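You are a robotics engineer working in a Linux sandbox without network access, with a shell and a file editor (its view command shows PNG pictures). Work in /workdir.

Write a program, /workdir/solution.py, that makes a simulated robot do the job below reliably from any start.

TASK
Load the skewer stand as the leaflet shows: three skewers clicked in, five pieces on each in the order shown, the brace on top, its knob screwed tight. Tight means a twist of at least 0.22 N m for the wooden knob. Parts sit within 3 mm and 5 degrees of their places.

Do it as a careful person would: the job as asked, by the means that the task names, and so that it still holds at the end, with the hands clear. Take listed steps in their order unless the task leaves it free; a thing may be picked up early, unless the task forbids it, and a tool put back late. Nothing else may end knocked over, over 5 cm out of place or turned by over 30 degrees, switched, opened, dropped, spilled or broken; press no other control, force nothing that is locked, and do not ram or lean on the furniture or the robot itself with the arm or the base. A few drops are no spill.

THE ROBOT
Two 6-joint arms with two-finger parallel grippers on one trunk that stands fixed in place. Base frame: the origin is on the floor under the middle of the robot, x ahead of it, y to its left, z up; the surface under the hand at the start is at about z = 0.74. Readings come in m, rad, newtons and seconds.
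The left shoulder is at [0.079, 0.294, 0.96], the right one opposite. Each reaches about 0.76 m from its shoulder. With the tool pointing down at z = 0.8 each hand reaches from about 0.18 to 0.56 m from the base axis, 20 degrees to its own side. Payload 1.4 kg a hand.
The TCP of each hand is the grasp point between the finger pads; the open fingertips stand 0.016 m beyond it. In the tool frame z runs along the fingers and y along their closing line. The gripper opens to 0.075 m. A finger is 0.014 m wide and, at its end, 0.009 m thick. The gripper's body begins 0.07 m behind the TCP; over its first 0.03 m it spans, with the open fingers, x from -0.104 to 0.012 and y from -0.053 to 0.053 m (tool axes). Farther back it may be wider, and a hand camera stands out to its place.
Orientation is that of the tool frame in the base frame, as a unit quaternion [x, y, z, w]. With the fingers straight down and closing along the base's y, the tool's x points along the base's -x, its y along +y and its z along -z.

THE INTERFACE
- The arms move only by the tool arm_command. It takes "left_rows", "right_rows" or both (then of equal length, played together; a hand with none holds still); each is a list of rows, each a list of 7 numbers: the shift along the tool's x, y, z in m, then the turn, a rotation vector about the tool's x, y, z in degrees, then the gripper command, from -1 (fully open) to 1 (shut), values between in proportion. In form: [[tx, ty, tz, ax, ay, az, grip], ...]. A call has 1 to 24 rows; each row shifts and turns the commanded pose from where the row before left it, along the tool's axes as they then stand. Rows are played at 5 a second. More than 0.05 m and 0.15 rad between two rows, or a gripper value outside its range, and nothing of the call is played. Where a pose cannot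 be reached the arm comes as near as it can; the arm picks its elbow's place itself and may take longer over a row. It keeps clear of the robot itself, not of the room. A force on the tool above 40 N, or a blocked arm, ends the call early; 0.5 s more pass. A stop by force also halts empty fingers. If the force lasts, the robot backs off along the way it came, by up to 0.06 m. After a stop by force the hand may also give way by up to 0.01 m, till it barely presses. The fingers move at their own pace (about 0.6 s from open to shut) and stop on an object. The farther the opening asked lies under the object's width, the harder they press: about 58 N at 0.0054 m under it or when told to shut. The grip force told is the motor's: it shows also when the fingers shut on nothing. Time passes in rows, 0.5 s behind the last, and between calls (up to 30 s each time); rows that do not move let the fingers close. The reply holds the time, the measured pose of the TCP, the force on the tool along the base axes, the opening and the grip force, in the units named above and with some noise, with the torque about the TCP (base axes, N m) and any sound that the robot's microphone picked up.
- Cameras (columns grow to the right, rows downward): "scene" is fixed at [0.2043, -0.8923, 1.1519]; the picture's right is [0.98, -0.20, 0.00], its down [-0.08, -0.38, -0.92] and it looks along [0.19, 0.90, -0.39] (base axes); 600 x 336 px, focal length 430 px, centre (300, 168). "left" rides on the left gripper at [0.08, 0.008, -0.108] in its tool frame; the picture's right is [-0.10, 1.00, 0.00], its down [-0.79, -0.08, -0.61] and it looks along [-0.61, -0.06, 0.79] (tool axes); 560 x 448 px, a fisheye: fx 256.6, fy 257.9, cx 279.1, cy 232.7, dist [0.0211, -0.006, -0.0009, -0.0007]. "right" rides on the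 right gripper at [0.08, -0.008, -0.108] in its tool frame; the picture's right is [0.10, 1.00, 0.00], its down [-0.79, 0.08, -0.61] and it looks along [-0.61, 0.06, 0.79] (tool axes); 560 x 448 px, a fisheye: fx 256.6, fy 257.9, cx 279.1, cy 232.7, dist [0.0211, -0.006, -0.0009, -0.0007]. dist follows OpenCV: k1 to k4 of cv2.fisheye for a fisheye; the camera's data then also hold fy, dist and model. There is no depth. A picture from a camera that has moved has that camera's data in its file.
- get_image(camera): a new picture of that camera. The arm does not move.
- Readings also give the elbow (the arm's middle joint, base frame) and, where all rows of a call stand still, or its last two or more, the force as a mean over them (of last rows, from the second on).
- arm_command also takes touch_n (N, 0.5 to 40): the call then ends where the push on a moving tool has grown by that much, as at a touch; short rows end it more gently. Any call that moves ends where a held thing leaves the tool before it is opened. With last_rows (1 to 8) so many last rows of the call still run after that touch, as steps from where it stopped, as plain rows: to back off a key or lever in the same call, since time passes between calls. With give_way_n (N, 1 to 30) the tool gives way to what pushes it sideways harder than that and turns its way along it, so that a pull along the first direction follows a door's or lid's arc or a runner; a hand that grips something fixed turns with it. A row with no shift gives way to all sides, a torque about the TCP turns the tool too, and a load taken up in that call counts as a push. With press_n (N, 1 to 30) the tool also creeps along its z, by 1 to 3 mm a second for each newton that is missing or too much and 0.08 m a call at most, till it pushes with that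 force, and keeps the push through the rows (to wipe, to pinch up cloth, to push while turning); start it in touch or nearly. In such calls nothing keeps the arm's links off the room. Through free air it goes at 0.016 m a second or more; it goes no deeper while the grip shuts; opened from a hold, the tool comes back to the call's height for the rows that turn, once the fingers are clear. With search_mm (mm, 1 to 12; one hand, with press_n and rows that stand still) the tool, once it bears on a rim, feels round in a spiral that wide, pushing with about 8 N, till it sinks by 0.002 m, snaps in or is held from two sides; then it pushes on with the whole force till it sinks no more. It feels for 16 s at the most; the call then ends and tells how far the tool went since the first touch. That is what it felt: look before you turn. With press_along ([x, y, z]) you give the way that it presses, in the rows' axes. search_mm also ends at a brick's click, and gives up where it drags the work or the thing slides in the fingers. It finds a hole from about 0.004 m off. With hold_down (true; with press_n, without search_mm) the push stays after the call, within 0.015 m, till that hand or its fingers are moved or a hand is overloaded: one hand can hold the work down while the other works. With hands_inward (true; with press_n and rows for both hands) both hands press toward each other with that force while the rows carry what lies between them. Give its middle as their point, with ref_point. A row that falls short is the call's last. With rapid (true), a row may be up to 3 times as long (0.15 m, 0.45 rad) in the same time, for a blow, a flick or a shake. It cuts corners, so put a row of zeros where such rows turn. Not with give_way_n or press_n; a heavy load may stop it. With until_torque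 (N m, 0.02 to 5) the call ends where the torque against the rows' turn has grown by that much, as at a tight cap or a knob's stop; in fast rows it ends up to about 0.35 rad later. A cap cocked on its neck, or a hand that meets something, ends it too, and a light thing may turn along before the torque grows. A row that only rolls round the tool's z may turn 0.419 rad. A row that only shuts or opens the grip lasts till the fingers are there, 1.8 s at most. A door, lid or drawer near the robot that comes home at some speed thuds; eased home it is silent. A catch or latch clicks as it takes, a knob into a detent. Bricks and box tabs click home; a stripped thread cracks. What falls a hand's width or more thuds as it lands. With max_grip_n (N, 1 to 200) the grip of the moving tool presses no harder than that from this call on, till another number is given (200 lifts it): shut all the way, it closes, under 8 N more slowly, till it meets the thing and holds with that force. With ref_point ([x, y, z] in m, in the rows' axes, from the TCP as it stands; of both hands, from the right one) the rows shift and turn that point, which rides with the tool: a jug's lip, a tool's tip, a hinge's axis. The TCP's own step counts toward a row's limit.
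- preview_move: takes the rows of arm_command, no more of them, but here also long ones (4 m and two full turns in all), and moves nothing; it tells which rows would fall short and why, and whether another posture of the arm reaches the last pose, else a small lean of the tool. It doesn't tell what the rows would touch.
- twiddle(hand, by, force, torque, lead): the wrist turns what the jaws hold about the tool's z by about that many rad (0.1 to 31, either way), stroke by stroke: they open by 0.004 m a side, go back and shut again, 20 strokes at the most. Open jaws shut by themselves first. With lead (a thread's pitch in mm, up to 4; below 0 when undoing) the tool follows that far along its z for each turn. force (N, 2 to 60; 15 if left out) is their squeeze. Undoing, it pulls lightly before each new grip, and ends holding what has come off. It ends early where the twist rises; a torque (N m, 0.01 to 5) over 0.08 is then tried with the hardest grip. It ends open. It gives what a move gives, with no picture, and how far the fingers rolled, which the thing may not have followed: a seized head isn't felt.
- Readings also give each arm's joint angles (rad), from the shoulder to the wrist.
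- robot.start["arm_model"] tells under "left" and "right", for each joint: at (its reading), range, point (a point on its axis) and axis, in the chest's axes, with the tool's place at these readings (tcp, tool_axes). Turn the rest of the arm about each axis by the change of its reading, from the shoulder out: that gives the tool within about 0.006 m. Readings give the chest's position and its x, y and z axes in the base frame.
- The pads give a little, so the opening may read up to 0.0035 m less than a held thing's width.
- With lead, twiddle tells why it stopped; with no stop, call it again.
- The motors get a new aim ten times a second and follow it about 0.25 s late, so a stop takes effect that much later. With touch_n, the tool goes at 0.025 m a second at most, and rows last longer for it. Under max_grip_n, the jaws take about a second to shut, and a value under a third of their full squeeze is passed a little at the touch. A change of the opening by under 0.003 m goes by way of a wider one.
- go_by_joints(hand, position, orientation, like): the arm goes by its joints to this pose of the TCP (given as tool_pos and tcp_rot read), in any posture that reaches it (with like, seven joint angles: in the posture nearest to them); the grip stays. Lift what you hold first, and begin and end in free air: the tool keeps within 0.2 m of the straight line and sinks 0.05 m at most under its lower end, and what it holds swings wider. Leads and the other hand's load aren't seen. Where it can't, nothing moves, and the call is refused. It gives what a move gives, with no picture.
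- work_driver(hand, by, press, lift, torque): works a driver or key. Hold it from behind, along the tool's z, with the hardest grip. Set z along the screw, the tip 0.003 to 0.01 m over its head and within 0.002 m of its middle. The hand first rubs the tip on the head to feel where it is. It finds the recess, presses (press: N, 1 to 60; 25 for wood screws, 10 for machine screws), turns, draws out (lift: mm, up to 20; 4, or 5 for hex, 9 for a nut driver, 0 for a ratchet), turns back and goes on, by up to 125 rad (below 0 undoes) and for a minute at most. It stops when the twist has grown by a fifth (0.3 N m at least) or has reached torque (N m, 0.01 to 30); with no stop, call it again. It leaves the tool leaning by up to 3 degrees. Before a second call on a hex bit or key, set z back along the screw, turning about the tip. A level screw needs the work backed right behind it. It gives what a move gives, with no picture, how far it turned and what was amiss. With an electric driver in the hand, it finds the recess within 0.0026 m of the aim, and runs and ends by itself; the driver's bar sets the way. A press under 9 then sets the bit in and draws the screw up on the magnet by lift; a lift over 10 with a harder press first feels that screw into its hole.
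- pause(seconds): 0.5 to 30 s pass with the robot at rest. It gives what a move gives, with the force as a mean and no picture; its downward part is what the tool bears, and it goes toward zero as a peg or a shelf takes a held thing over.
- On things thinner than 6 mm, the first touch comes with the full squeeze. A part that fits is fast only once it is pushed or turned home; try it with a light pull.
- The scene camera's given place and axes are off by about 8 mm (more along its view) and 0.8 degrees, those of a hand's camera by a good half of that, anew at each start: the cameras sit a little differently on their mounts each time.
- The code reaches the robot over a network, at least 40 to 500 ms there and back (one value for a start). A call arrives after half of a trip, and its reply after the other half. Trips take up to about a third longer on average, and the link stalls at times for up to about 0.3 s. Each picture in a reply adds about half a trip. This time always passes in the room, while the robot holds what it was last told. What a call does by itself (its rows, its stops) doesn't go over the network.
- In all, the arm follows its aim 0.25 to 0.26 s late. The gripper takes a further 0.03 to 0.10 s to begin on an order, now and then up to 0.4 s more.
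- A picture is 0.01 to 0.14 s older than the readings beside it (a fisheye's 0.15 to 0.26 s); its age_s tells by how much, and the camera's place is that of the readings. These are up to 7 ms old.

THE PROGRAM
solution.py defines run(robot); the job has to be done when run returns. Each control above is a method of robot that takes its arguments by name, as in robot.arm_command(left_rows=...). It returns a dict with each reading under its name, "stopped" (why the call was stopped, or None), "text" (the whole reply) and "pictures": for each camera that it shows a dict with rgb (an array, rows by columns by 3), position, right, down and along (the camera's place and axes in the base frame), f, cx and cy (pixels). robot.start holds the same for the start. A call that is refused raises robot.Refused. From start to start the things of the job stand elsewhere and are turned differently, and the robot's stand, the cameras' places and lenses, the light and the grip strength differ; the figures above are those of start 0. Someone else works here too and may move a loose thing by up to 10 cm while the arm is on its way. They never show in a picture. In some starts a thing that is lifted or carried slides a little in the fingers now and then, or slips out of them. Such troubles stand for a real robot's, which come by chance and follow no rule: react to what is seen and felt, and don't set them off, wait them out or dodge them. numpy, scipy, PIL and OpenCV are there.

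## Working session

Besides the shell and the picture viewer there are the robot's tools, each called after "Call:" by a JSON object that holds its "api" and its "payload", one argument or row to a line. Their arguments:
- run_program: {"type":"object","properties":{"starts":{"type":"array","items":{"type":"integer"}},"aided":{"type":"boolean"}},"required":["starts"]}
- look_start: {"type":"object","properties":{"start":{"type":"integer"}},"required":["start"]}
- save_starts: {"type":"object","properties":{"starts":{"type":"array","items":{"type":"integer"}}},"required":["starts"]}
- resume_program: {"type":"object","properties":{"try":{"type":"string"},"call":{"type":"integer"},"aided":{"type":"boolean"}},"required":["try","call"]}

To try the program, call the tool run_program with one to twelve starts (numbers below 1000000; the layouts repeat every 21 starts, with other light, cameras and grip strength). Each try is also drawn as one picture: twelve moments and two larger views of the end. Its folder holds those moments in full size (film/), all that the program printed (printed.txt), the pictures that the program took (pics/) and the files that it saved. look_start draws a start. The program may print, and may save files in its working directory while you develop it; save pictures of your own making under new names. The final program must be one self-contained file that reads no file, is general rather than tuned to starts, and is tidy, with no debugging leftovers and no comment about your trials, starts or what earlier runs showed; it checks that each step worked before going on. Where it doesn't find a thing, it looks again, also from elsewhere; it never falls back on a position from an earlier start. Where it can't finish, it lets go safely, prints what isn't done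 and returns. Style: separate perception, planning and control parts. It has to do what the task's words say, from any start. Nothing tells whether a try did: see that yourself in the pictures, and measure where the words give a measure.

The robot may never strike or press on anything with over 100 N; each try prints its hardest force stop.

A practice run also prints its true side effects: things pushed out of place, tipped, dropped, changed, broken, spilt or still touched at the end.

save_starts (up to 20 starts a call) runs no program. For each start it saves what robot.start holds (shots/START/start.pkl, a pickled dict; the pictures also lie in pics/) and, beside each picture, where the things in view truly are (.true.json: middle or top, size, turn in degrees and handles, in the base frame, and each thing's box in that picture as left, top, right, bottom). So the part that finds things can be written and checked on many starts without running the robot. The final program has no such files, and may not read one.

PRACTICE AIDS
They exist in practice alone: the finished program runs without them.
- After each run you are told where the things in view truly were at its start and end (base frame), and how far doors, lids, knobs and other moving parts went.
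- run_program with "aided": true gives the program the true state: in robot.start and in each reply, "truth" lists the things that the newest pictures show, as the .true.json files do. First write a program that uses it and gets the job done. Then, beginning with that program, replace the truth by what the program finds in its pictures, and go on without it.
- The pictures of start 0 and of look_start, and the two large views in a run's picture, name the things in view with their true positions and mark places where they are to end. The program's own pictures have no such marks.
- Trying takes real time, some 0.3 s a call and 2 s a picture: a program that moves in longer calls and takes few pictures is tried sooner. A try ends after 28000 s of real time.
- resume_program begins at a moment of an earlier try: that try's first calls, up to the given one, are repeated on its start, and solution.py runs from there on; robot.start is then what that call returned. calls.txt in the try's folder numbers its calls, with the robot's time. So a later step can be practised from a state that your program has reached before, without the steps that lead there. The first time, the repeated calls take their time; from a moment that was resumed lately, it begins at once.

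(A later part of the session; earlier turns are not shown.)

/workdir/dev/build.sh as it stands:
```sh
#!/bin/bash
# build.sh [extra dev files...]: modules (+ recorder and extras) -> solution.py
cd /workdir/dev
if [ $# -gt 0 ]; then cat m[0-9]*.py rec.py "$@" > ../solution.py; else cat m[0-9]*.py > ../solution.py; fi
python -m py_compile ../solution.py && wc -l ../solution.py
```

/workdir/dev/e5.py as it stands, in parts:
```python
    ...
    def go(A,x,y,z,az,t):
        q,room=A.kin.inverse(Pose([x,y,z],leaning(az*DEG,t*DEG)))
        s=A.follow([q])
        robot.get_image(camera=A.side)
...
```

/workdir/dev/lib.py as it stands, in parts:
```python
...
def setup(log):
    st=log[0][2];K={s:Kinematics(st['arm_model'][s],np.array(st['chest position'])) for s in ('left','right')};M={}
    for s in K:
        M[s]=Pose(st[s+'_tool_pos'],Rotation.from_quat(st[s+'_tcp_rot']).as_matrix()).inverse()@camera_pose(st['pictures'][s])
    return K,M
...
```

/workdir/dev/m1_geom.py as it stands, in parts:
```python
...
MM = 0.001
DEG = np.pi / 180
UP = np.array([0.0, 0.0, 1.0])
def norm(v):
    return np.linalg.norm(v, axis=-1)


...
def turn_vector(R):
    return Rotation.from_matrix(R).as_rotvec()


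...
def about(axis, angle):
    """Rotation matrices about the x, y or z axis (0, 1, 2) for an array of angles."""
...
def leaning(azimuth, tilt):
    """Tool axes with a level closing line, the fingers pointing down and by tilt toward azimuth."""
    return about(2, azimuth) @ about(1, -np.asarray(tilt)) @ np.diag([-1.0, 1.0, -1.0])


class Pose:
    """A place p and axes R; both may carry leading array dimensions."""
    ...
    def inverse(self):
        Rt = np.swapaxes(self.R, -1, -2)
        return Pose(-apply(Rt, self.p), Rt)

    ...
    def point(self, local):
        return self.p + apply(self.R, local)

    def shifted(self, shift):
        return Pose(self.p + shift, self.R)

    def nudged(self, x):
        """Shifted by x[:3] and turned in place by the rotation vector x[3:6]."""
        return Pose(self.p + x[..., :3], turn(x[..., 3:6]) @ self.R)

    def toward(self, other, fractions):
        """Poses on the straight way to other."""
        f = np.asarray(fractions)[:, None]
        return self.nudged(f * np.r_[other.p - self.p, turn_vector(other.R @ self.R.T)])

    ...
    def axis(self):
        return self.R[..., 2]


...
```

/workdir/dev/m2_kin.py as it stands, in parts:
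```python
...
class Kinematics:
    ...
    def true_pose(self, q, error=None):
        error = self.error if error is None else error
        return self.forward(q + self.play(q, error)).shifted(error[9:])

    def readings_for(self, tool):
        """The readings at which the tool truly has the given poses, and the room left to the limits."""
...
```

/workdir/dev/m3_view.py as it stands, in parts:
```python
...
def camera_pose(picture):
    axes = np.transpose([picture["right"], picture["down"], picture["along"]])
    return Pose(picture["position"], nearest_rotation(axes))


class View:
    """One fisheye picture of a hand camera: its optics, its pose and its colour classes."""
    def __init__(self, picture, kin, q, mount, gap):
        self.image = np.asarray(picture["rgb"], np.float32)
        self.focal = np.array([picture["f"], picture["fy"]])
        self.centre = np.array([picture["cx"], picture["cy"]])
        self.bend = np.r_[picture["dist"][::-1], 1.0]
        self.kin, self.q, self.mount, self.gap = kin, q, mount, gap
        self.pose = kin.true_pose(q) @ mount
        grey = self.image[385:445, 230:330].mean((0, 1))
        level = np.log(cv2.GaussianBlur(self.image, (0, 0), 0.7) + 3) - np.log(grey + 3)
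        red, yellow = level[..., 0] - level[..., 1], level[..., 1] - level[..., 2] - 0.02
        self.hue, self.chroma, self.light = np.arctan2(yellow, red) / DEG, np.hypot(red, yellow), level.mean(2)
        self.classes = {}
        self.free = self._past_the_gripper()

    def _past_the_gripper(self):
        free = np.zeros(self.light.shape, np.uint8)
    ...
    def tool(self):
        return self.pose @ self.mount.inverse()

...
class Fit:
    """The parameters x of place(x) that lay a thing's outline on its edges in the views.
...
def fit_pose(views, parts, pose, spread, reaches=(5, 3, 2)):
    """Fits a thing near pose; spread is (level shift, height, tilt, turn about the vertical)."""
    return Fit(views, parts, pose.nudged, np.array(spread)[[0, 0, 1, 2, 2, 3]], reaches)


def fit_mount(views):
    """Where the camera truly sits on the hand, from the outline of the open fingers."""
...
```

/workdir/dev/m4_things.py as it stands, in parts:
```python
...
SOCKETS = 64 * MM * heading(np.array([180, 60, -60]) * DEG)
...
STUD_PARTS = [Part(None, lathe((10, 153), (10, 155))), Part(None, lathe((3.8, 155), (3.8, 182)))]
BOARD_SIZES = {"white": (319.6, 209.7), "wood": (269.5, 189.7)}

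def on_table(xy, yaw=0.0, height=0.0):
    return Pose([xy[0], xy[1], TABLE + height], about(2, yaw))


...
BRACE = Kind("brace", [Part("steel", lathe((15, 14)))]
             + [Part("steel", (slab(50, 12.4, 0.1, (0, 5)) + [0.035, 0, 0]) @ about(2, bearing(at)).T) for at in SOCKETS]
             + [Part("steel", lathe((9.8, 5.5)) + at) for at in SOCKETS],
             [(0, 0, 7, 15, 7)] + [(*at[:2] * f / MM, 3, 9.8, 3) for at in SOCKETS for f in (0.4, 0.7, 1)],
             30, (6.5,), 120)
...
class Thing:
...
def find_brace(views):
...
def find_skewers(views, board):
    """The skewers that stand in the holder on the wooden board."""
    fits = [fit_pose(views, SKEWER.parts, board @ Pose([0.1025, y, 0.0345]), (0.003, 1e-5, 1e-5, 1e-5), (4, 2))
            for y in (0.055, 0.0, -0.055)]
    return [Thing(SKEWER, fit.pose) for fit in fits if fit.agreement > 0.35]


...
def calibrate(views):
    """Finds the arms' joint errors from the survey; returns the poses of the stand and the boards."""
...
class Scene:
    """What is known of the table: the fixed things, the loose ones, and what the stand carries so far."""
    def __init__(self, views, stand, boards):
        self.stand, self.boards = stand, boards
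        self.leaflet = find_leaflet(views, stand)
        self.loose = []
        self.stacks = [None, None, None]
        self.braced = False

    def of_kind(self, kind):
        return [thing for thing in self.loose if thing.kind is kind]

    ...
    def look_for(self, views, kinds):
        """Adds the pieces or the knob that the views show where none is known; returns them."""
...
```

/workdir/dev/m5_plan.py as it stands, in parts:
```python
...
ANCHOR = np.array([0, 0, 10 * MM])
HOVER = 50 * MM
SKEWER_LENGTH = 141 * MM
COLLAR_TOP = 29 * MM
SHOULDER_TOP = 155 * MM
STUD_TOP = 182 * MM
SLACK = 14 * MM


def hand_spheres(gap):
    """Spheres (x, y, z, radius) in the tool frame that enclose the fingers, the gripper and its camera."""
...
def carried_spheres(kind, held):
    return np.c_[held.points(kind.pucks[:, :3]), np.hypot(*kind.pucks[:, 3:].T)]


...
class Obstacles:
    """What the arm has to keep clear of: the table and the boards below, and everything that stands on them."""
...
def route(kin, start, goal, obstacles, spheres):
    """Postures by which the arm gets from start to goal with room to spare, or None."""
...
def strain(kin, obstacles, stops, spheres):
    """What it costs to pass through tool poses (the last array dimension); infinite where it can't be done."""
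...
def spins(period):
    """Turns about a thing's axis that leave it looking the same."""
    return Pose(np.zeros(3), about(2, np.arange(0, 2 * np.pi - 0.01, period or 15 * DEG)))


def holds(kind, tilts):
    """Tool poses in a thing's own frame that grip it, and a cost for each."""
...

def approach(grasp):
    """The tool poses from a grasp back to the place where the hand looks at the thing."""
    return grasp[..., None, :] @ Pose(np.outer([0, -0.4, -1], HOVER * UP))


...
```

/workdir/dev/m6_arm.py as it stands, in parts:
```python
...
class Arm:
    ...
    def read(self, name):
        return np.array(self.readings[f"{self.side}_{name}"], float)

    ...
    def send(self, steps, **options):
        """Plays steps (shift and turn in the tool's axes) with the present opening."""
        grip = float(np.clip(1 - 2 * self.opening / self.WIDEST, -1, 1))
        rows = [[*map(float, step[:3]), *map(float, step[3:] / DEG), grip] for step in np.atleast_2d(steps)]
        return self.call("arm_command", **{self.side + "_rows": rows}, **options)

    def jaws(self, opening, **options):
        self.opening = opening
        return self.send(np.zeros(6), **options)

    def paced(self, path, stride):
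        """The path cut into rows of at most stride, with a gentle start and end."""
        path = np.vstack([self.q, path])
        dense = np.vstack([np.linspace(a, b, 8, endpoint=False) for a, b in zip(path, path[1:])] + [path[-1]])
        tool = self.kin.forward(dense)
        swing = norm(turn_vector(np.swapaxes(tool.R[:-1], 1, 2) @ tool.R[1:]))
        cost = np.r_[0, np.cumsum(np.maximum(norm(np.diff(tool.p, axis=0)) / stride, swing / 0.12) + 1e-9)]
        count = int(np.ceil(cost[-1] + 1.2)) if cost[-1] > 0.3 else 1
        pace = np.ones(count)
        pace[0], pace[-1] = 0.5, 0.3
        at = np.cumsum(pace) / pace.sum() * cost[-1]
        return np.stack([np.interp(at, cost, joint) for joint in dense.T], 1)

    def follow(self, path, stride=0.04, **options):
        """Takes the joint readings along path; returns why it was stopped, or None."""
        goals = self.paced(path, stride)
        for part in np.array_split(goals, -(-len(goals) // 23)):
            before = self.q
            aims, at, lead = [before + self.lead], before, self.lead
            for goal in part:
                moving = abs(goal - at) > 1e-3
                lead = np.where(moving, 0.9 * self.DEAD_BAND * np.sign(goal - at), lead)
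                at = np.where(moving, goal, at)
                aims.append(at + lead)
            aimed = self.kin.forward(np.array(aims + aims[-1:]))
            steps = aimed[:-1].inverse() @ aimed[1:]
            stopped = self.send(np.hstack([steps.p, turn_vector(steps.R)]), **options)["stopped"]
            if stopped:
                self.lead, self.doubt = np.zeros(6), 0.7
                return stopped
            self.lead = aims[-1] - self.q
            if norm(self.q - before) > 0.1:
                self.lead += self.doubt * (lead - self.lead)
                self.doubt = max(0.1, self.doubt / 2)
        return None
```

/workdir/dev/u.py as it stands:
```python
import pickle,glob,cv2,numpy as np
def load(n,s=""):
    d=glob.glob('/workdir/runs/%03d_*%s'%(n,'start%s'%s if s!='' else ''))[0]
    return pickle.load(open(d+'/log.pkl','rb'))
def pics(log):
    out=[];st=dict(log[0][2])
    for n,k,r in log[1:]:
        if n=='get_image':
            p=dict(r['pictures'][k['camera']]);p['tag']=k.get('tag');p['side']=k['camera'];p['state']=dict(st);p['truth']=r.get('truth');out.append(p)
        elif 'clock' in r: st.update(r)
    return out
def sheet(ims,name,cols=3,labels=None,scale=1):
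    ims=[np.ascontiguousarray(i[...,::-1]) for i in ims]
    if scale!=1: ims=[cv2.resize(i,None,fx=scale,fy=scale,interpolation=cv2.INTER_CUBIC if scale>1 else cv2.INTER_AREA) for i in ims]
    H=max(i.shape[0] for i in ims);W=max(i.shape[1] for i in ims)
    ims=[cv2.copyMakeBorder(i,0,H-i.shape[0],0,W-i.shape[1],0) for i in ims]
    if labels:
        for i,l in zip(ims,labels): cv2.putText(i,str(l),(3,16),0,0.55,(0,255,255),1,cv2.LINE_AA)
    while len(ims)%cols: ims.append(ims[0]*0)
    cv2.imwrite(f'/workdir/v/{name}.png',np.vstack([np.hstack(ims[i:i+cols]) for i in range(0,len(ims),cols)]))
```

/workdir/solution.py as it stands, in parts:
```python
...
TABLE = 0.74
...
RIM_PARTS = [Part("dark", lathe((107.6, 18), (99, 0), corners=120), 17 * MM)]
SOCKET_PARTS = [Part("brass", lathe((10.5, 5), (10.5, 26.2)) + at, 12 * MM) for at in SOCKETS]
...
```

```bash
cd /workdir/dev; python - <<'EOF'
s=open('m5_plan.py').read()
i=s.index('def approach(grasp):')
s=s[:i]+'''def backed_off(tool, distance):
    return tool.shifted(-distance * tool.axis)


def cheapest(poses, costs):
    """For each hold (the first array dimension), the pose that costs least, and its cost."""
    rows = np.arange(len(costs))
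    best = (rows, *np.unravel_index(costs.reshape(len(rows), -1).argmin(1), costs.shape[1:]))
    return poses[best], costs[best]


def picking(kin, obstacles, thing, hold):
    """For each hold, the best tool pose that takes the thing so, and its cost."""
    grasps = (thing.pose @ spins(thing.kind.symmetry))[None] @ hold[:, None]
    stops = backed_off(grasps[..., None], np.array([0, 0.4, 1, 0])[:, None] * HOVER).shifted(np.outer([0, 0, 0, LIFT], UP))
    return cheapest(grasps, strain(kin, obstacles, stops, hand_spheres(thing.kind.width + SLACK)))


# Where a thing is to go. It comes straight down through the heights in rises; from the one with
# the index needed on, it may be let go. symmetry is the turn about its axis that makes no difference.
Goal = collections.namedtuple("Goal", "pose rises needed symmetry")


def placing(kin, obstacles, kind, hold, goal):
    """For each hold, the best tool pose in which to let go of the thing at its goal, and its cost."""
    stops = ((goal.pose @ spins(goal.symmetry))[None] @ hold[:, None])[..., None].shifted(np.outer(goal.rises, UP))
    costs = np.maximum.accumulate(strain(kin, obstacles, stops[..., None], hand_spheres(kind.width + SLACK)), -1)
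    return cheapest(stops[..., goal.needed:], (costs + 15 * np.array(goal.rises))[..., goal.needed:])


def socket_goal(scene, socket):
    return Goal(scene.stand @ Pose(SOCKETS[socket] + COLLAR_TOP * UP), (0.035, 0.015, 0), 2, 0)


def skewer_goal(scene, socket, kind):
    base = scene.stack_top(socket)
    free = COLLAR_TOP + SKEWER_LENGTH - base
    on = free - kind.height - 8 * MM
    rises = [free + 0.014, free - 0.01, *np.linspace(on, max(on - 0.06, 4 * MM), 5)]
    return Goal(scene.stand @ Pose(SOCKETS[socket] + (base + kind.height / 2) * UP), rises, 2, 0)


def brace_goal(scene):
    return Goal(scene.stand @ Pose(SHOULDER_TOP * UP), (0.04, 0.02, 0), 2, BRACE.symmetry)


def knob_goal(scene):
    return Goal(scene.stand @ Pose((STUD_TOP + 25 * MM) * UP), (0.012, -0.012), 1, 0)


TILTS = (-30, -20, -10, 0, 10, 18, 25, 32, 38, 44, 50)
Transfer = collections.namedtuple("Transfer", "cost side thing grasp goal")


def best_transfer(kins, scene, things, goals):
    """The cheapest way in which one hand can take one of the things to one of the goals, or None."""
    kind, options = things[0].kind, []
    hold, awkward = holds(kind, TILTS)
    for side, kin in kins.items():
        picks = [picking(kin, Obstacles(scene, thing), thing, hold) for thing in things]
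        usable = np.any([np.isfinite(cost) for _, cost in picks], 0)
        for key, goal in goals.items() if usable.any() else ():
            place = np.full(len(usable), np.inf)
            place[usable] = placing(kin, Obstacles(scene), kind, hold[usable], goal)[1]
            for thing, (grasps, pick) in zip(things, picks):
                total = awkward + pick + place
                options.append(Transfer(total.min(), side, thing, grasps[total.argmin()], key))
    return options
'''
s=s.replace("HOVER = 50 * MM\n","HOVER = 50 * MM\nLIFT = 30 * MM\n")
open('m5_plan.py','w').write(s)
s=open('m4_things.py').read()
s=s.replace('''        self.stacks = [None, None, None]
        self.braced = False
''','''        self.fitted = []

    def on_socket(self, socket):
        """The skewer and the pieces on a socket, from the bottom up."""
        return [thing for thing in self.fitted if norm(thing.pose.p[:2] - SOCKETS[socket, :2]) < 0.01]

    def stack_top(self, socket):
        return COLLAR_TOP + sum(thing.kind.height for thing in self.on_socket(socket))

    def brace_on_peg(self):
        return any(norm(thing.pose.p - (self.boards["wood"] @ PEG).p) < 0.015 for thing in self.of_kind(BRACE))
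''')
s=s.replace('''BOARD_SIZES = {''','''COLLAR_TOP = 29 * MM
SKEWER_LENGTH = 141 * MM
SHOULDER_TOP = 155 * MM
STUD_TOP = 182 * MM
PEG = Pose([-0.045, 0, 0.026])
BOARD_SIZES = {''')
open('m4_things.py','w').write(s)
s=open('m5_plan.py').read()
s=s.replace('''SKEWER_LENGTH = 141 * MM
COLLAR_TOP = 29 * MM
SHOULDER_TOP = 155 * MM
STUD_TOP = 182 * MM
''','')
open('m5_plan.py','w').write(s)
EOF
cat > t14.py <<'EOF'
from lib import *
import json,sys
log=load(7,0);K,M=setup(log)
names={'onion':'onion','pork':'pork','pickle':'pickle','sausage':'sausage','pineapple':'pineapple'}
def truth(n):
    out={}
    for f in glob.glob(f'/workdir/shots/{n}/pics/*.true.json'):
        for t in json.load(open(f)): out[(t['name'],tuple(np.round(t.get('middle',t.get('top')),2)))]=t
    return list(out.values())
if __name__=='__main__':
    print(json.load(open(glob.glob('/workdir/shots/0/pics/*.true.json')[0])))
EOF
python t14.py 2>&1 | cut -c1-1500
```

```text
{'time_s': 0.0, 'things': [{'name': 'skewer stand', 'centre': [0.365, -0.12, 0.831], 'size': [0.216, 0.211, 0.182], 'yaw': -90.0, 'tilt': 0, 'foot_top_z': [0.74, 0.922], 'box': [245, 124, 352, 235]}, {'name': 'three-armed brace', 'centre': [0.282, -0.38, 0.773], 'size': [0.131, 0.116, 0.014], 'yaw': -94.0, 'tilt': 0, 'foot_top_z': [0.766, 0.78], 'box': [239, 251, 327, 310]}, {'name': 'red onion piece', 'centre': [0.273, 0.31, 0.749], 'size': [0.035, 0.035, 0.018], 'yaw': -139.0, 'tilt': 0, 'foot_top_z': [0.74, 0.758], 'box': [231, 138, 243, 148]}, {'name': 'red onion piece', 'centre': [0.554, 0.164, 0.754], 'size': [0.035, 0.035, 0.018], 'yaw': 95.0, 'tilt': 20, 'foot_top_z': [0.739, 0.769], 'box': [338, 145, 352, 156]}, {'name': 'red onion piece', 'centre': [0.523, -0.075, 0.749], 'size': [0.035, 0.035, 0.018], 'yaw': 141.0, 'tilt':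 0, 'foot_top_z': [0.74, 0.758], 'box': [356, 183, 373, 196]}, {'name': 'pork cube', 'centre': [0.387, 0.277, 0.753], 'size': [0.03, 0.03, 0.027], 'yaw': -17.0, 'tilt': 0, 'foot_top_z': [0.74, 0.767], 'box': [271, 136, 283, 146]}, {'name': 'pork cube', 'centre': [0.504, 0.086, 0.763], 'size': [0.03, 0.03, 0.027], 'yaw': -90.0, 'tilt': 0, 'foot_top_z': [0.75, 0.777], 'box': [328, 151, 343, 166]}, {'name': 'pork cube', 'centre': [0.433, 0.21, 0.763], 'size': [0.03, 0.03, 0.027], 'yaw': -72.0, 'tilt': 0, 'foot_top_z': [0.75, 0.777], 'box': [291, 139, 305, 151]}, {'name': 'pickle chunk', 'centre': [0.332, 0.233, 0.759], 'size': [0.029, 0.029, 0.019], 
```

```bash
cd /workdir/dev; cat > t14.py <<'EOF'
from lib import *
import json,sys
log=load(7,0);K,M=setup(log)
def truth(n):
    out={}
    for f in glob.glob(f'/workdir/shots/{n}/pics/*.true.json'):
        for t in json.load(open(f))['things']: out[(t['name'],tuple(t['centre']))]=t
    return list(out.values())
def fake(n):
    T=truth(n);S=Scene.__new__(Scene);st=[t for t in T if 'stand' in t['name']][0]
    S.stand=on_table(st['centre']);S.leaflet=on_table(np.array(st['centre'][:2])+[0.21,0]);S.boards={'wood':on_table([0.33,-0.38])}
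    S.loose=[];S.fitted=[]
    for t in T:
        for k in PIECES:
            if k.name in t['name']:
                S.loose.append(Thing(k,Pose(t['centre'],about(2,t['yaw']*DEG))));S.loose[-1].tilt=t['tilt']
    return S
if __name__=='__main__':
  for n in range(21):
    t=time.time();S=fake(n);S.fitted=[Thing(SKEWER,Pose(s+COLLAR_TOP*UP)) for s in SOCKETS];row=[]
    for k in PIECES:
        goals={i:skewer_goal(S,i,k) for i in range(3)}
        while S.of_kind(k):
            O=best_transfer(K,S,S.of_kind(k),goals);O=[o for o in O if np.isfinite(o.cost)]
            if not O:
                row.append('%s:NONE%s'%(k.name[:4],[(th.pose.p[:2].round(2).tolist()) for th in S.of_kind(k)]));S.loose=[th for th in S.loose if th.kind is not k];break
            o=min(O,key=lambda o:o.cost);S.loose.remove(o.thing);del goals[o.goal]
            row.append('%s%d/%d/%.1f'%(o.side[0],o.goal,np.arccos(-o.grasp.axis[2])/DEG+.5,o.cost))
        for i in range(3): S.fitted.append(Thing(k,Pose(SOCKETS[i]+(S.stack_top(i)+k.height/2)*UP)))
    print(n,S.stand.p[:2],' '.join(row),'%.0fs'%(time.time()-t),flush=True)
EOF
python t14.py 2>&1 | cut -c1-400
```

```text
0 [ 0.365 -0.12 ] l0/25/1.2 r1/18/1.2 r2/44/2.1 l0/32/0.9 l1/25/1.0 r2/50/1.6 l1/25/0.6 l0/25/0.6 r2/18/0.6 r2/25/0.3 l1/25/0.3 l0/25/0.3 l0/25/0.4 l1/30/1.0 13s
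1 [ 0.365 -0.12 ] l0/25/1.2 l1/32/1.4 r2/38/1.6 r2/10/0.9 l0/32/1.0 l1/25/1.0 r2/18/0.4 l1/25/0.6 l0/25/0.7 l1/25/0.3 l0/25/0.3 r2/25/0.5 l1/25/0.3 r0/20/0.4 13s
2 [ 0.465 -0.07 ] l0/25/1.2 l1/32/1.3 l2/44/2.6 l0/32/1.0 l1/32/1.1 pork:NONE[[0.63, -0.03]] l0/25/0.6 l1/32/0.7 l2/44/1.8 l0/25/0.4 l1/32/0.6 l2/44/1.6 r0/10/0.3 l1/32/0.7 7s
3 [ 0.367 -0.116] l0/25/1.1 l1/32/1.4 l2/38/2.4 r1/18/0.8 r2/10/0.9 l0/18/1.0 r2/18/0.4 l1/25/0.6 l0/25/0.7 r1/18/0.3 l0/25/0.3 r2/20/0.7 l1/25/0.3 l0/25/0.3 15s
4 [ 0.456 -0.114] r0/25/1.1 r2/38/1.5 l1/44/1.7 l0/38/1.1 l1/44/1.2 r2/38/2.1 r0/25/0.6 l1/38/0.9 l2/50/2.5 r0/18/0.3 l1/38/0.6 r2/50/1.2 r0/32/0.5 l1/38/0.8 8s
5 [ 0.351 -0.114] r0/18/1.1 l1/32/1.3 r2/32/1.4 l0/18/1.0 l1/25/1.1 l2/38/1.9 r2/18/0.6 l0/18/0.6 l1/25/0.7 l1/25/0.3 l0/18/0.4 r2/38/0.6 l0/18/0.3 l1/30/1.3 12s
6 [ 0.415 -0.12 ] r0/18/1.0 l1/32/1.5 l2/44/3.6 l0/32/0.9 l1/32/1.1 l2/44/2.5 l0/25/0.6 l1/32/0.6 r2/38/0.9 r1/18/0.3 r0/25/0.5 l2/44/1.7 l0/25/0.5 l1/32/0.6 9s
7 [ 0.421 -0.121] r0/18/1.2 l1/32/1.3 l2/44/2.8 r0/32/0.9 l1/32/1.1 r2/50/1.5 r0/25/0.6 l1/32/0.7 r2/38/1.0 r0/25/0.3 r1/18/0.4 l2/50/1.8 l0/32/0.6 l1/38/0.7 10s
8 [ 0.415 -0.12 ] r0/18/1.0 l1/32/1.4 r2/32/1.5 l0/32/1.0 l1/32/1.1 l2/44/4.0 l0/25/0.6 l1/32/0.6 r2/50/1.5 l1/32/0.5 l0/25/0.6 r2/10/0.1 l0/25/0.4 r1/32/0.5 9s
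9 [ 0.465 -0.07 ] l0/25/1.2 l1/32/1.4 l2/44/2.6 l0/32/0.9 l1/38/1.6 l2/50/2.6 l0/25/0.6 l1/32/0.7 l2/44/2.0 l0/25/0.4 l1/32/0.5 l2/44/1.8 l0/25/0.4 l1/32/0.6 7s
10 [ 0.415 -0.12 ] r0/25/1.1 l1/32/1.3 r2/44/1.7 l0/32/0.9 l1/32/1.1 r2/44/1.4 l0/25/0.6 l1/32/0.6 r2/44/1.0 l1/32/0.6 l0/32/0.6 r2/50/1.3 r1/18/0.3 l0/25/0.4 10s
11 [ 0.415 -0.12 ] r0/32/1.2 r2/32/1.4 l1/32/1.5 l0/32/0.9 l1/32/1.1 r2/32/2.1 l1/32/0.6 l0/25/0.7 r2/38/0.9 l0/25/0.5 l1/32/0.5 l2/44/1.7 r2/10/0.1 r0/10/0.2 12s
12 [ 0.415 -0.12 ] r0/18/1.2 l1/32/1.4 l2/44/2.6 l0/32/0.9 r1/18/1.1 l2/44/2.3 l0/25/0.6 l1/32/0.6 l2/44/2.0 r1/18/0.3 l0/25/0.5 l2/44/1.7 l0/25/0.4 l1/32/0.6 9s
13 [ 0.365 -0.12 ] r0/18/1.1 l1/32/1.4 l2/44/2.4 r0/10/0.9 r1/18/1.0 l2/38/2.1 l1/25/0.6 l0/25/0.7 r2/44/1.7 r2/10/0.3 l1/25/0.3 l0/25/0.6 r1/25/0.3 l0/25/0.3 14s
14 [ 0.427 -0.112] l0/32/1.3 l1/32/1.4 r2/44/1.8 r0/10/0.8 l1/32/1.1 r2/44/1.2 l1/32/0.6 l0/25/0.6 l2/44/2.0 l0/32/0.6 r2/32/0.8 l1/38/0.9 l0/25/0.4 l1/32/0.6 11s
15 [ 0.415 -0.12 ] r0/18/1.2 l1/32/1.3 r2/44/2.3 r0/25/0.9 l1/32/1.1 l2/44/2.4 l0/25/0.6 l1/32/0.6 l2/44/2.0 r0/25/0.4 r2/25/0.4 l1/32/0.5 l0/25/0.5 r1/25/0.6 11s
16 [ 0.413 -0.118] r0/25/1.1 l1/32/1.3 r2/44/1.8 l0/32/0.9 l1/32/1.1 r2/32/1.2 l0/25/0.7 l1/32/0.7 r2/38/0.9 l0/25/0.4 l1/32/0.5 l2/44/1.7 r1/25/0.4 l0/32/0.7 10s
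17 [ 0.465 -0.07 ] l0/25/1.2 l1/32/1.3 r2/38/1.6 r0/25/0.9 l1/38/1.3 l2/44/2.5 l0/25/0.6 l1/32/0.7 r2/44/1.1 l0/25/0.4 l1/32/0.5 l2/44/1.6 l0/25/0.4 l1/44/1.1 7s
18 [ 0.465 -0.07 ] l0/25/1.2 l1/32/1.3 l2/50/3.2 l0/32/0.9 l1/32/1.1 l2/44/2.2 l0/25/0.6 l1/32/0.7 l2/44/2.0 r0/25/0.4 l1/32/0.5 l2/44/1.5 r0/10/0.3 l1/32/0.5 7s
19 [ 0.465 -0.07 ] l0/25/1.2 l1/32/1.3 l2/44/2.7 l0/32/1.0 l1/44/1.3 l2/44/2.4 r0/25/0.6 l1/32/0.6 r2/32/0.8 l0/25/0.4 l1/32/0.5 l2/44/1.6 r0/10/0.3 r2/18/0.3 8s
20 [ 0.365 -0.12 ] l0/25/1.2 l1/32/1.4 r2/38/1.7 r1/10/0.7 l0/32/1.0 l2/38/2.0 l1/25/0.6 r2/32/0.6 r0/20/0.6 r1/18/0.2 l0/25/0.3 l2/38/1.3 r2/10/0.1 l0/25/0.6 14s
```

```bash
cd /workdir/dev; python - <<'EOF'
s=open('m6_arm.py').read()
s=s.replace('''    def paced(self, path, stride):
        """The path cut into rows of at most stride, with a gentle start and end."""
        path = np.vstack([self.q, path])
''','''    def paced(self, path, stride):
        """The path cut into rows of at most stride, with a gentle start and end."""
''')
s=s.replace('''    def follow(self, path, stride=0.04, **options):
        """Takes the joint readings along path; returns why it was stopped, or None."""
        goals = self.paced(path, stride)
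''','''    def follow(self, goals, **options):
        """Takes the joint readings through goals, one a row; returns why it was stopped, or None."""
''')
s+='''

class Hand(Arm):
    """An arm with its camera and its load, moved in terms of true tool poses."""

    def __init__(self, robot, side, readings):
        super().__init__(robot, side, readings)
        tool = Pose(self.read("tool_pos"), Rotation.from_quat(self.read("tcp_rot")).as_matrix())
        self.mount = tool.inverse() @ camera_pose(readings["pictures"][side])
        self.load = None

    @property
    def tool(self):
        return self.kin.true_pose(self.q)

    def look(self):
        picture = self.robot.get_image(camera=self.side)["pictures"][self.side]
        return View(picture, self.kin, self.q, self.mount, self.gap)

    def spheres(self):
        if self.load is None:
            return hand_spheres(max(self.gap, self.opening))
        return np.vstack([hand_spheres(self.gap), carried_spheres(self.load.kind, self.load.pose)])

    def through(self, postures, stride=0.04):
        legs = zip([self.q, *postures], postures)
        return self.follow(np.vstack([self.paced(np.array(leg), stride) for leg in legs]))

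    def line(self, goal, stride=0.015, **options):
        """Moves the tool straight to goal."""
        fractions = np.linspace(0, 1, 2 + int(norm(goal.p - self.tool.p) / 0.01))[1:]
        path = np.vstack([self.q, self.kin.readings_for(self.tool.toward(goal, fractions))[0]])
        return self.follow(self.paced(path, stride), **options)

    def nudge(self, point, shift, twist=0.0):
        """Moves a point of the tool frame sideways by a little, with the wrist alone, which is the most exact."""
        tools = self.kin.true_pose(self.q + np.vstack([np.zeros(6), np.eye(6)[3:] * 1e-4]))
        moved = np.c_[tools.point(point)[:, :2], turn_vector(tools.R @ tools.R[0].T)[:, 2]]
        slope = (moved[1:] - moved[0]).T * 1e4
        return self.follow(np.array([self.q + np.r_[0, 0, 0, np.linalg.solve(slope, [*shift[:2], twist])]]))
'''
open('m6_arm.py','w').write(s)
s=open('m5_plan.py').read()
i=s.index('def best_transfer')
s=s[:i]+'''def best_transfer(kins, scene, things, goals):
    """The first step of the cheapest way to bring things to goals, each with one hand and one grip, or None."""
    kind, options = things[0].kind, {}
    hold, awkward = holds(kind, TILTS)
    for side, kin in kins.items():
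        picks = [picking(kin, Obstacles(scene, thing), thing, hold) for thing in things]
        usable = np.any([np.isfinite(cost) for _, cost in picks], 0)
        for key, goal in goals.items() if usable.any() else ():
            place = np.full(len(usable), np.inf)
            place[usable] = placing(kin, Obstacles(scene), kind, hold[usable], goal)[1]
            for thing, (grasps, pick) in zip(things, picks):
                total = awkward + pick + place
                if total.min() < options.get((thing, key), [np.inf])[0]:
                    options[thing, key] = Transfer(total.min(), side, thing, grasps[total.argmin()], key)
    slots = [*goals, *[None] * (len(things) - len(goals))]
    plans = [[options[pair] for pair in zip(things, order) if pair in options] for order in itertools.permutations(slots)]
    plan = min(plans, key=lambda plan: sum(step.cost - 20 for step in plan))
    return min(plan, key=lambda step: step.cost, default=None)
'''
open('m5_plan.py','w').write(s)
EOF
cat > m7_job.py <<'EOF'
# ======================================================================================
# The job
# ======================================================================================

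SURVEY = [("left", 0.28, 0.26, 1.0, -10, 0), ("right", 0.30, -0.40, 0.99, 0, 0), ("right", 0.44, -0.34, 0.98, 20, 12),
          ("right", 0.42, -0.12, 0.99, 45, 15), ("right", 0.30, -0.17, 1.0, 15, 0), ("right", 0.27, -0.27, 0.90, 35, 10),
          ("right", 0.27, -0.42, 0.99, -15, 0), ("left", 0.46, 0.22, 0.98, -10, 15), ("left", 0.48, 0.20, 0.87, -30, 25),
          ("left", 0.31, 0.14, 0.87, -40, 12), ("left", 0.30, 0.10, 0.99, -40, 10), ("left", 0.40, 0.0, 0.99, -45, 22)]
PARKED = {"left": Pose([0.28, 0.36, 0.99], leaning(0.0, 0.0)), "right": Pose([0.27, -0.42, 0.99], leaning(-15 * DEG, 0.0))}


class Setback(Exception):
    """A step that didn't work and has to be begun anew."""


class Job:
    def __init__(self, robot):
        readings = dict(robot.start)
        self.robot = robot
        self.hands = {side: Hand(robot, side, readings) for side in ("left", "right")}
        self.kins = {side: hand.kin for side, hand in self.hands.items()}
        self.scene = None

    def survey(self):
        views = []
        for side, *place, azimuth, tilt in SURVEY:
            hand = self.hands[side]
            hand.through([hand.kin.inverse(Pose(place, leaning(azimuth * DEG, tilt * DEG)))[0]])
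            views.append(hand.look())
        for hand in self.hands.values():
            own = [view for view in views if view.kin is hand.kin]
            hand.mount = fit_mount(own)
            for view in own:
                view.remount(hand.mount)
        self.scene = scene = Scene(views, *calibrate(views))
        scene.loose += find_skewers(views, scene.boards["wood"]) + [find_brace(views)]
        scene.look_for(views, PIECES)
        scene.look_for(views, [KNOB])

    def travel(self, hand, goal):
        for other in self.hands.values():
            if other is not hand and norm(other.tool.p - PARKED[other.side].p) > 0.03:
                self.move(other, PARKED[other.side])
        self.move(hand, goal)

    def move(self, hand, goal):
        way = route(hand.kin, hand.q, hand.kin.readings_for(goal)[0], Obstacles(self.scene), hand.spheres())
        if way is None:
            raise Setback("no free way")
        stopped = way and hand.through(way)
        if stopped:
            raise Setback(stopped)

    def pick(self, transfer):
        hand, thing, kind = self.hands[transfer.side], transfer.thing, transfer.thing.kind
        hold = thing.pose.inverse() @ transfer.grasp
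        hand.opening = kind.width + SLACK
        self.travel(hand, backed_off(transfer.grasp, HOVER))
        self.robot.tag = 'hover ' + kind.name
        view = hand.look()
        fit = fit_pose([view], kind.parts, thing.pose, (0.005, 1.5 * MM, 0.5 * DEG, 5 * DEG), (8, 4, 2))
        print('hover', kind.name, hand.side, 'x', fit.x[:3] / MM, fit.x[3:] / DEG, 'agree %.2f' % fit.agreement)
        thing.pose = fit.pose
        grasp = thing.pose @ hold
        print(hand.line(grasp), 'err', (hand.tool.p - grasp.p) / MM)
        self.robot.tag = 'at ' + kind.name
        view = hand.look()
        r = hand.jaws(0, max_grip_n=200 if kind not in PIECES else 15)
        print('gap', hand.gap, hand.read('grip_force'), r['stopped'])
        hand.load = Thing(kind, hand.tool.inverse() @ thing.pose)
        self.scene.loose.remove(thing)
        print(hand.line(hand.tool.shifted(LIFT * UP)), 'force', hand.read('contact_force'))
        self.robot.tag = 'lifted ' + kind.name
        view = hand.look()
        return hand

    def in_hand(self, hand, view):
        kind, held = hand.load.kind, hand.load.pose
        grip = Pose(ANCHOR)
        spread = [2 * MM, 3 * MM, 2 * MM, 3 * DEG, 3 * DEG, 3 * DEG]
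        fit = Fit([view], kind.parts, lambda x: view.tool @ grip.nudged(x) @ grip.inverse() @ held, spread, (8, 4, 2))
        print('  in hand', fit.x[:3] / MM, fit.x[3:] / DEG, 'agree %.2f' % fit.agreement)
        hand.load.pose = view.tool.inverse() @ fit.pose

    def see_stand(self, view):
        fit = fit_pose([view], RIM_PARTS + SOCKET_PARTS, self.scene.stand, (4 * MM, 2 * MM, 0.3 * DEG, 1 * DEG), (6, 3, 2))
        print('  stand', fit.x[:3] / MM, fit.x[3:] / DEG, 'agree %.2f' % fit.agreement)
        return fit.pose

    def align(self, hand, goal, point):
        """Brings the load over its goal; returns the tool pose in which to let go."""
        kind = hand.load.kind
        release, cost = placing(hand.kin, Obstacles(self.scene), kind, hand.load.pose.inverse()[None], goal)
        release = release[0]
        low = (release @ hand.load.pose).p[2] - goal.pose.p[2]
        hover = release.shifted((goal.rises[0] - low) * UP)
        self.travel(hand, hover)
        local = self.scene.stand.inverse() @ goal.pose
        for i in range(3):
            self.robot.tag = 'over ' + kind.name
            view = hand.look()
            self.in_hand(hand, view)
            target = self.see_stand(view) @ local
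            miss = target.p - (hand.tool @ hand.load.pose).point(point)
            print('  miss', miss / MM, 'low', low, 'cost', cost, 'axis', (hand.tool @ hand.load.pose).axis)
            if norm(miss[:2]) < 0.8 * MM:
                break
            hand.nudge(hand.load.pose.point(point), miss)
        return hand.tool.shifted((target.p[2] - (hand.tool @ hand.load.pose).p[2] + low) * UP)
EOF
python - <<'EOF'
s=open('/workdir/dev/m3_view.py').read()
s=s.replace('''        self.kin, self.q, self.mount, self.gap = kin, q, mount, gap
        self.pose = kin.true_pose(q) @ mount
''','''        self.kin, self.q, self.gap = kin, q, gap
''').replace('''        self.free = self._past_the_gripper()

''','''        self.remount(mount)

    def remount(self, mount):
        self.mount, self.pose = mount, self.kin.true_pose(self.q) @ mount
        self.free = self._past_the_gripper()

''')
open('/workdir/dev/m3_view.py','w').write(s)
EOF
cat > rec.py <<'EOF'

# ---- development only ----
import pickle, time, glob as _glob, os as _os
KINDS_ = {k.name: k for k in PIECES + [SKEWER, BRACE, KNOB]}
def _enc(o):
    if isinstance(o, Pose): return ('@pose', o.p.copy(), o.R.copy())
    if isinstance(o, Kind): return ('@kind', o.name)
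    if isinstance(o, Thing): return ('@thing', {k: _enc(v) for k, v in o.__dict__.items()})
    if isinstance(o, list): return [_enc(v) for v in o]
    if isinstance(o, dict): return {k: _enc(v) for k, v in o.items()}
    if isinstance(o, np.ndarray): return o.copy()
    return o
def _dec(o):
    if isinstance(o, tuple) and o and isinstance(o[0], str):
        if o[0] == '@pose': return Pose(o[1], o[2])
        if o[0] == '@kind': return KINDS_[o[1]]
        if o[0] == '@thing':
            t = Thing.__new__(Thing); t.__dict__ = _dec(o[1]); return t
    if isinstance(o, list): return [_dec(v) for v in o]
    if isinstance(o, dict): return {k: _dec(v) for k, v in o.items()}
    return o
def snapshot(job):
    return dict(scene=job.scene and _enc(job.scene.__dict__),
                hands={s: _enc({**{k: v for k, v in h.__dict__.items() if k not in ('robot', 'readings', 'kin')}, 'error': h.kin.error, 'q': h.q, 'gap': h.gap}) for s, h in job.hands.items()})
def restore(job, snap):
    job.scene = Scene.__new__(Scene); job.scene.__dict__ = _dec(snap['scene'])
    for s, h in job.hands.items():
        d = _dec(snap['hands'][s]); h.kin.error = d.pop('error'); d.pop('q'); d.pop('gap'); h.__dict__.update(d)
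class Rec:
    def __init__(s, robot):
        s._r=robot; s.start=robot.start; s.Refused=robot.Refused; s.log=[('start',{},robot.start)]; s.tag=''; s.n=0; s.job=None
    def __getattr__(s,n):
        f=getattr(s._r,n)
        def g(**k):
            s.n+=1
            snap=s.job and snapshot(s.job)
            r=f(**k); s.log.append((n,dict(k,tag=s.tag,snap=snap),r)); return r
        return g
    def save(s):
        s.log.append(('end',dict(snap=s.job and snapshot(s.job)),{}))
        pickle.dump(s.log,open('log.pkl','wb'))
def resumed(robot, folder, call):
    """A job in the state it had after the given call of an earlier try."""
    log=pickle.load(open('/workdir/runs/%s/log.pkl'%folder,'rb'))
    now=robot.start; robot.start=log[0][2]; job=Job(robot); readings=job.hands['left'].readings
    for n,k,r in log[1:call+1]:
        if 'clock' in r: readings.update(r)
    restore(job,log[call+1][1]['snap']); robot.log=log[:call+1]; robot.n=call; robot.job=job
    return job
np.set_printoptions(suppress=True,precision=2,linewidth=200)
def run(robot):
    robot=Rec(robot)
    try: main(robot)
    finally: robot.save()
EOF
cat > e6.py <<'EOF'
def say(hand,r):
    print('   ', r if not isinstance(r,dict) else [l for l in r['text'].split('\n') if not l.startswith(('left_','right_','chest','left j','right j'))], 'z %.1f'%((hand.tool.p[2]-TABLE)/MM),'F',hand.read('contact_force'),'gap %.1f'%(hand.gap/MM),'call',hand.robot.n)
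def main(robot):
    job=Job(robot);robot.job=job
    job.survey();S=job.scene;print('survey done',robot.n,[(t.kind.name,t.pose.p.round(3).tolist()) for t in S.loose])
    goals={i:socket_goal(S,i) for i in range(3)}
    tr=best_transfer(job.kins,S,S.of_kind(SKEWER),goals);print(tr.cost,tr.goal,tr.grasp.axis)
    hand=job.pick(tr)
    rel=job.align(hand,goals[tr.goal],np.array([0,0,-0.015]))
    print('release z',(rel.p[2]-TABLE)/MM)
    robot.tag='down'
    for i in range(4):
        r=hand.line(hand.tool.shifted(-0.012*UP),touch_n=8);say(hand,r);say(hand,hand.readings);hand.look()
        if r: break
    r=hand.send(np.zeros((10,6)),press_n=20,press_along=list(hand.tool.R.T@-UP));say(hand,r);hand.look()
    r=hand.line(hand.tool.shifted(0.01*UP),touch_n=4);say(hand,hand.readings);hand.look()
    r=hand.jaws(0.03);say(hand,r);hand.look()
    hand.line(backed_off(hand.tool,0.04));hand.look()
EOF
./build.sh e6.py
```

```text
1369 ../solution.py
```

Call:
{"api": "run_program", "payload": {
  "starts": [0],
  "aided": true
}}

```text
start 0: the program ran to its end; ended at 103 s after 55 calls; force stops 0; side effects: none; picture: runs/009_start0/film.png
truly, at the start (base frame, m): skewer stand middle [0.365, -0.12, 0.831], turned -90.0 degrees; three-armed brace middle [0.282, -0.38, 0.773], turned -94.0 degrees; red onion piece middle [0.273, 0.31, 0.749], turned -139.0 degrees; red onion piece middle [0.554, 0.164, 0.754], turned 95.0 degrees; red onion piece middle [0.523, -0.075, 0.749], turned 141.0 degrees; pork cube middle [0.387, 0.277, 0.753], turned -17.0 degrees; pork cube middle [0.504, 0.086, 0.763], turned -90.0 degrees; pork cube middle [0.433, 0.21, 0.763], turned -72.0 degrees; pickle chunk middle [0.332, 0.233, 0.759], turned 105.0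 degrees; pickle chunk middle [0.421, 0.028, 0.749], turned 18.0 degrees; pickle chunk middle [0.501, 0.169, 0.759], turned -7.0 degrees; smoked sausage chunk middle [0.532, 0.03, 0.756], turned -173.0 degrees; smoked sausage chunk middle [0.436, 0.083, 0.761], turned 81.0 degrees; smoked sausage chunk middle [0.444, 0.149, 0.761], turned -100.0 degrees; pineapple chunk middle [0.213, 0.287, 0.75], turned 79.0 degrees; pineapple chunk middle [0.469, 0.277, 0.75], turned -141.0 degrees
truly, at the end (base frame, m): skewer stand middle [0.365, -0.12, 0.831], turned -90.0 degrees; three-armed brace middle [0.282, -0.38, 0.773], turned -94.0 degrees; red onion piece middle [0.273, 0.31, 0.749], turned -139.0 degrees; red onion piece middle [0.554, 0.164, 0.754], turned 95.0 degrees; red onion piece middle [0.523, -0.075, 0.749], turned 141.0 degrees; pork cube middle [0.387, 0.277, 0.753], turned -17.0 degrees; pork cube middle [0.504, 0.086, 0.763], turned -90.0 degrees; pork cube middle [0.433, 0.21, 0.763], turned -72.0 degrees; pickle chunk middle [0.332, 0.233, 0.759], turned 105.0 degrees; pickle chunk middle [0.421, 0.028, 0.749], turned 18.0 degrees; pickle chunk middle [0.501, 0.169, 0.759], turned -7.0 degrees; smoked sausage chunk middle [0.532, 0.03, 0.756], turned -173.0 degrees; smoked sausage chunk middle [0.436, 0.083, 0.761], turned 81.0 degrees; smoked sausage chunk middle [0.444, 0.149, 0.761], turned -100.0 degrees; pineapple chunk middle [0.213, 0.287, 0.75], turned 79.0 degrees; pineapple chunk middle [0.469, 0.277, 0.75], turned -141.0 degrees
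urvey done 24 [('skewer', [0.443, -0.33, 0.774]), ('skewer', [0.439, -0.385, 0.774]), ('skewer', [0.436, -0.44, 0.774]), ('brace', [0.294, -0.376, 0.766]), ('pork', [0.424, 0.215, 0.764]), ('pickle', [0.414, 0.034, 0.75]), ('onion', [0.517, -0.069, 0.748]), ('pickle', [0.492, 0.175, 0.761]), ('sausage', [0.429, 0.087, 0.762]), ('onion', [0.545, 0.17, 0.755]), ('pork', [0.378, 0.282, 0.755]), ('pork', [0.496, 0.091, 0.764]), ('pickle', [0.325, 0.237, 0.76]), ('sausage', [0.436, 0.154, 0.762]), ('pineapple', [0.46, 0.282, 0.751]), ('sausage', [0.524, 0.036, 0.756]), ('pineapple', [0.514, 0.269, 0.757]), ('pineapple', [0.204, 0.29, 0.75]), ('onion', [0.265, 0.314, 0.748]), ('knob', [0.498, -0.215, 0.765])]
0.04049985952418102 2 [ 0.16 -0.06 -0.98]
hover skewer right x [-2.78  0.32  0.61] [-0.01 -0.07 -0.52] agree 0.81
None err [-1.12  2.04  1.66]
gap 0.0045 58.6 None
None force [ 1.   1.  -1.6]
  in hand [ 0.44 -0.09 -1.86] [-0.26 -0.04  0.09] agree 0.60
  stand [-0.13  0.45  1.73] [-0.4   0.16  0.  ] agree 0.88
  miss [  0.11  -3.93 -21.94] low 0.0 cost [0.] axis [-0.01 -0.02  1.  ]
  in hand [ 0.47 -0.18 -1.94] [-0.03 -0.02  0.01] agree 0.66
  stand [-0.48  0.28  1.72] [-0.26  0.12 -0.24] agree 0.84
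  miss [  1.44  -1.72 -23.7 ] low 0.0 cost [0.] axis [-0.   -0.01  1.  ]
  in hand [ 0.61 -0.2  -2.14] [-0.    0.06  0.04] agree 0.70
  stand [-0.81 -0.37  1.06] [-0.42  0.3  -0.12] agree 0.84
  miss [ -0.62  -2.05 -25.63] low 0.0 cost [0.] axis [-0.01 -0.01  1.  ]
release z 131.83903777525418
    None z 162.0 F [ 0.2 -0.6  0.3] gap 4.5 call 40
    ['clock: 85.3'] z 162.0 F [ 0.2 -0.6  0.3] gap 4.5 call 40
    None z 151.5 F [-0.5 -1.   0.1] gap 4.5 call 42
    ['clock: 87.6'] z 151.5 F [-0.5 -1.   0.1] gap 4.5 call 42
    None z 140.9 F [-0.1 -0.1  0. ] gap 4.5 call 44
    ['clock: 89.9'] z 140.9 F [-0.1 -0.1  0. ] gap 4.5 call 44
    stopped in row 4 (right hand): the force on the tool changed by as much as was asked; the commanded pose now lies on the row's line, as far along as the tool got z 136.8 F [ 1.6 -0.3  0.1] gap 4.5 call 46
    ['clock: 92.3', 'heard: snap', "stopped in row 4 (right hand): the force on the tool changed by as much as was asked; the commanded pose now lies on the row's line, as far along as the tool got"] z 136.8 F [ 1.6 -0.3  0.1] gap 4.5 call 46
    ['clock: 95.7'] z 135.2 F [-0.4  0.1 18. ] gap 4.5 call 48
    ['clock: 98.0'] z 136.1 F [-1.1 -0.5  7.8] gap 4.5 call 50
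    ['clock: 99.9'] z 129.0 F [-0.1 -0.1  0.9] gap 29.7 call 52
```

```bash
cd /workdir/dev; cat > sh.py <<'EOF'
# sh.py run start first last [cols] [scale] [crop x0 y0 x1 y1]: contact sheet of the program's pictures
import sys
from u import *
r,s,a,b=map(int,sys.argv[1:5]);cols=int(sys.argv[5]) if len(sys.argv)>5 else 3;sc=float(sys.argv[6]) if len(sys.argv)>6 else 1
c=list(map(int,sys.argv[7:11])) if len(sys.argv)>7 else [0,0,560,345]
P=pics(load(r,s));print(len(P));I=list(range(len(P)))[a:b]
sheet([P[i]['rgb'][c[1]:c[3],c[0]:c[2]] for i in I],'a',cols,['%d %s'%(i,P[i]['tag']) for i in I],sc)
EOF
python sh.py 9 0 12 26 5 1.2 130 40 430 340; wc -l m*.py
```

```text
26
  138 m1_geom.py
   93 m2_kin.py
  258 m3_view.py
  376 m4_things.py
  208 m5_plan.py
  115 m6_arm.py
  109 m7_job.py
 1297 total
```

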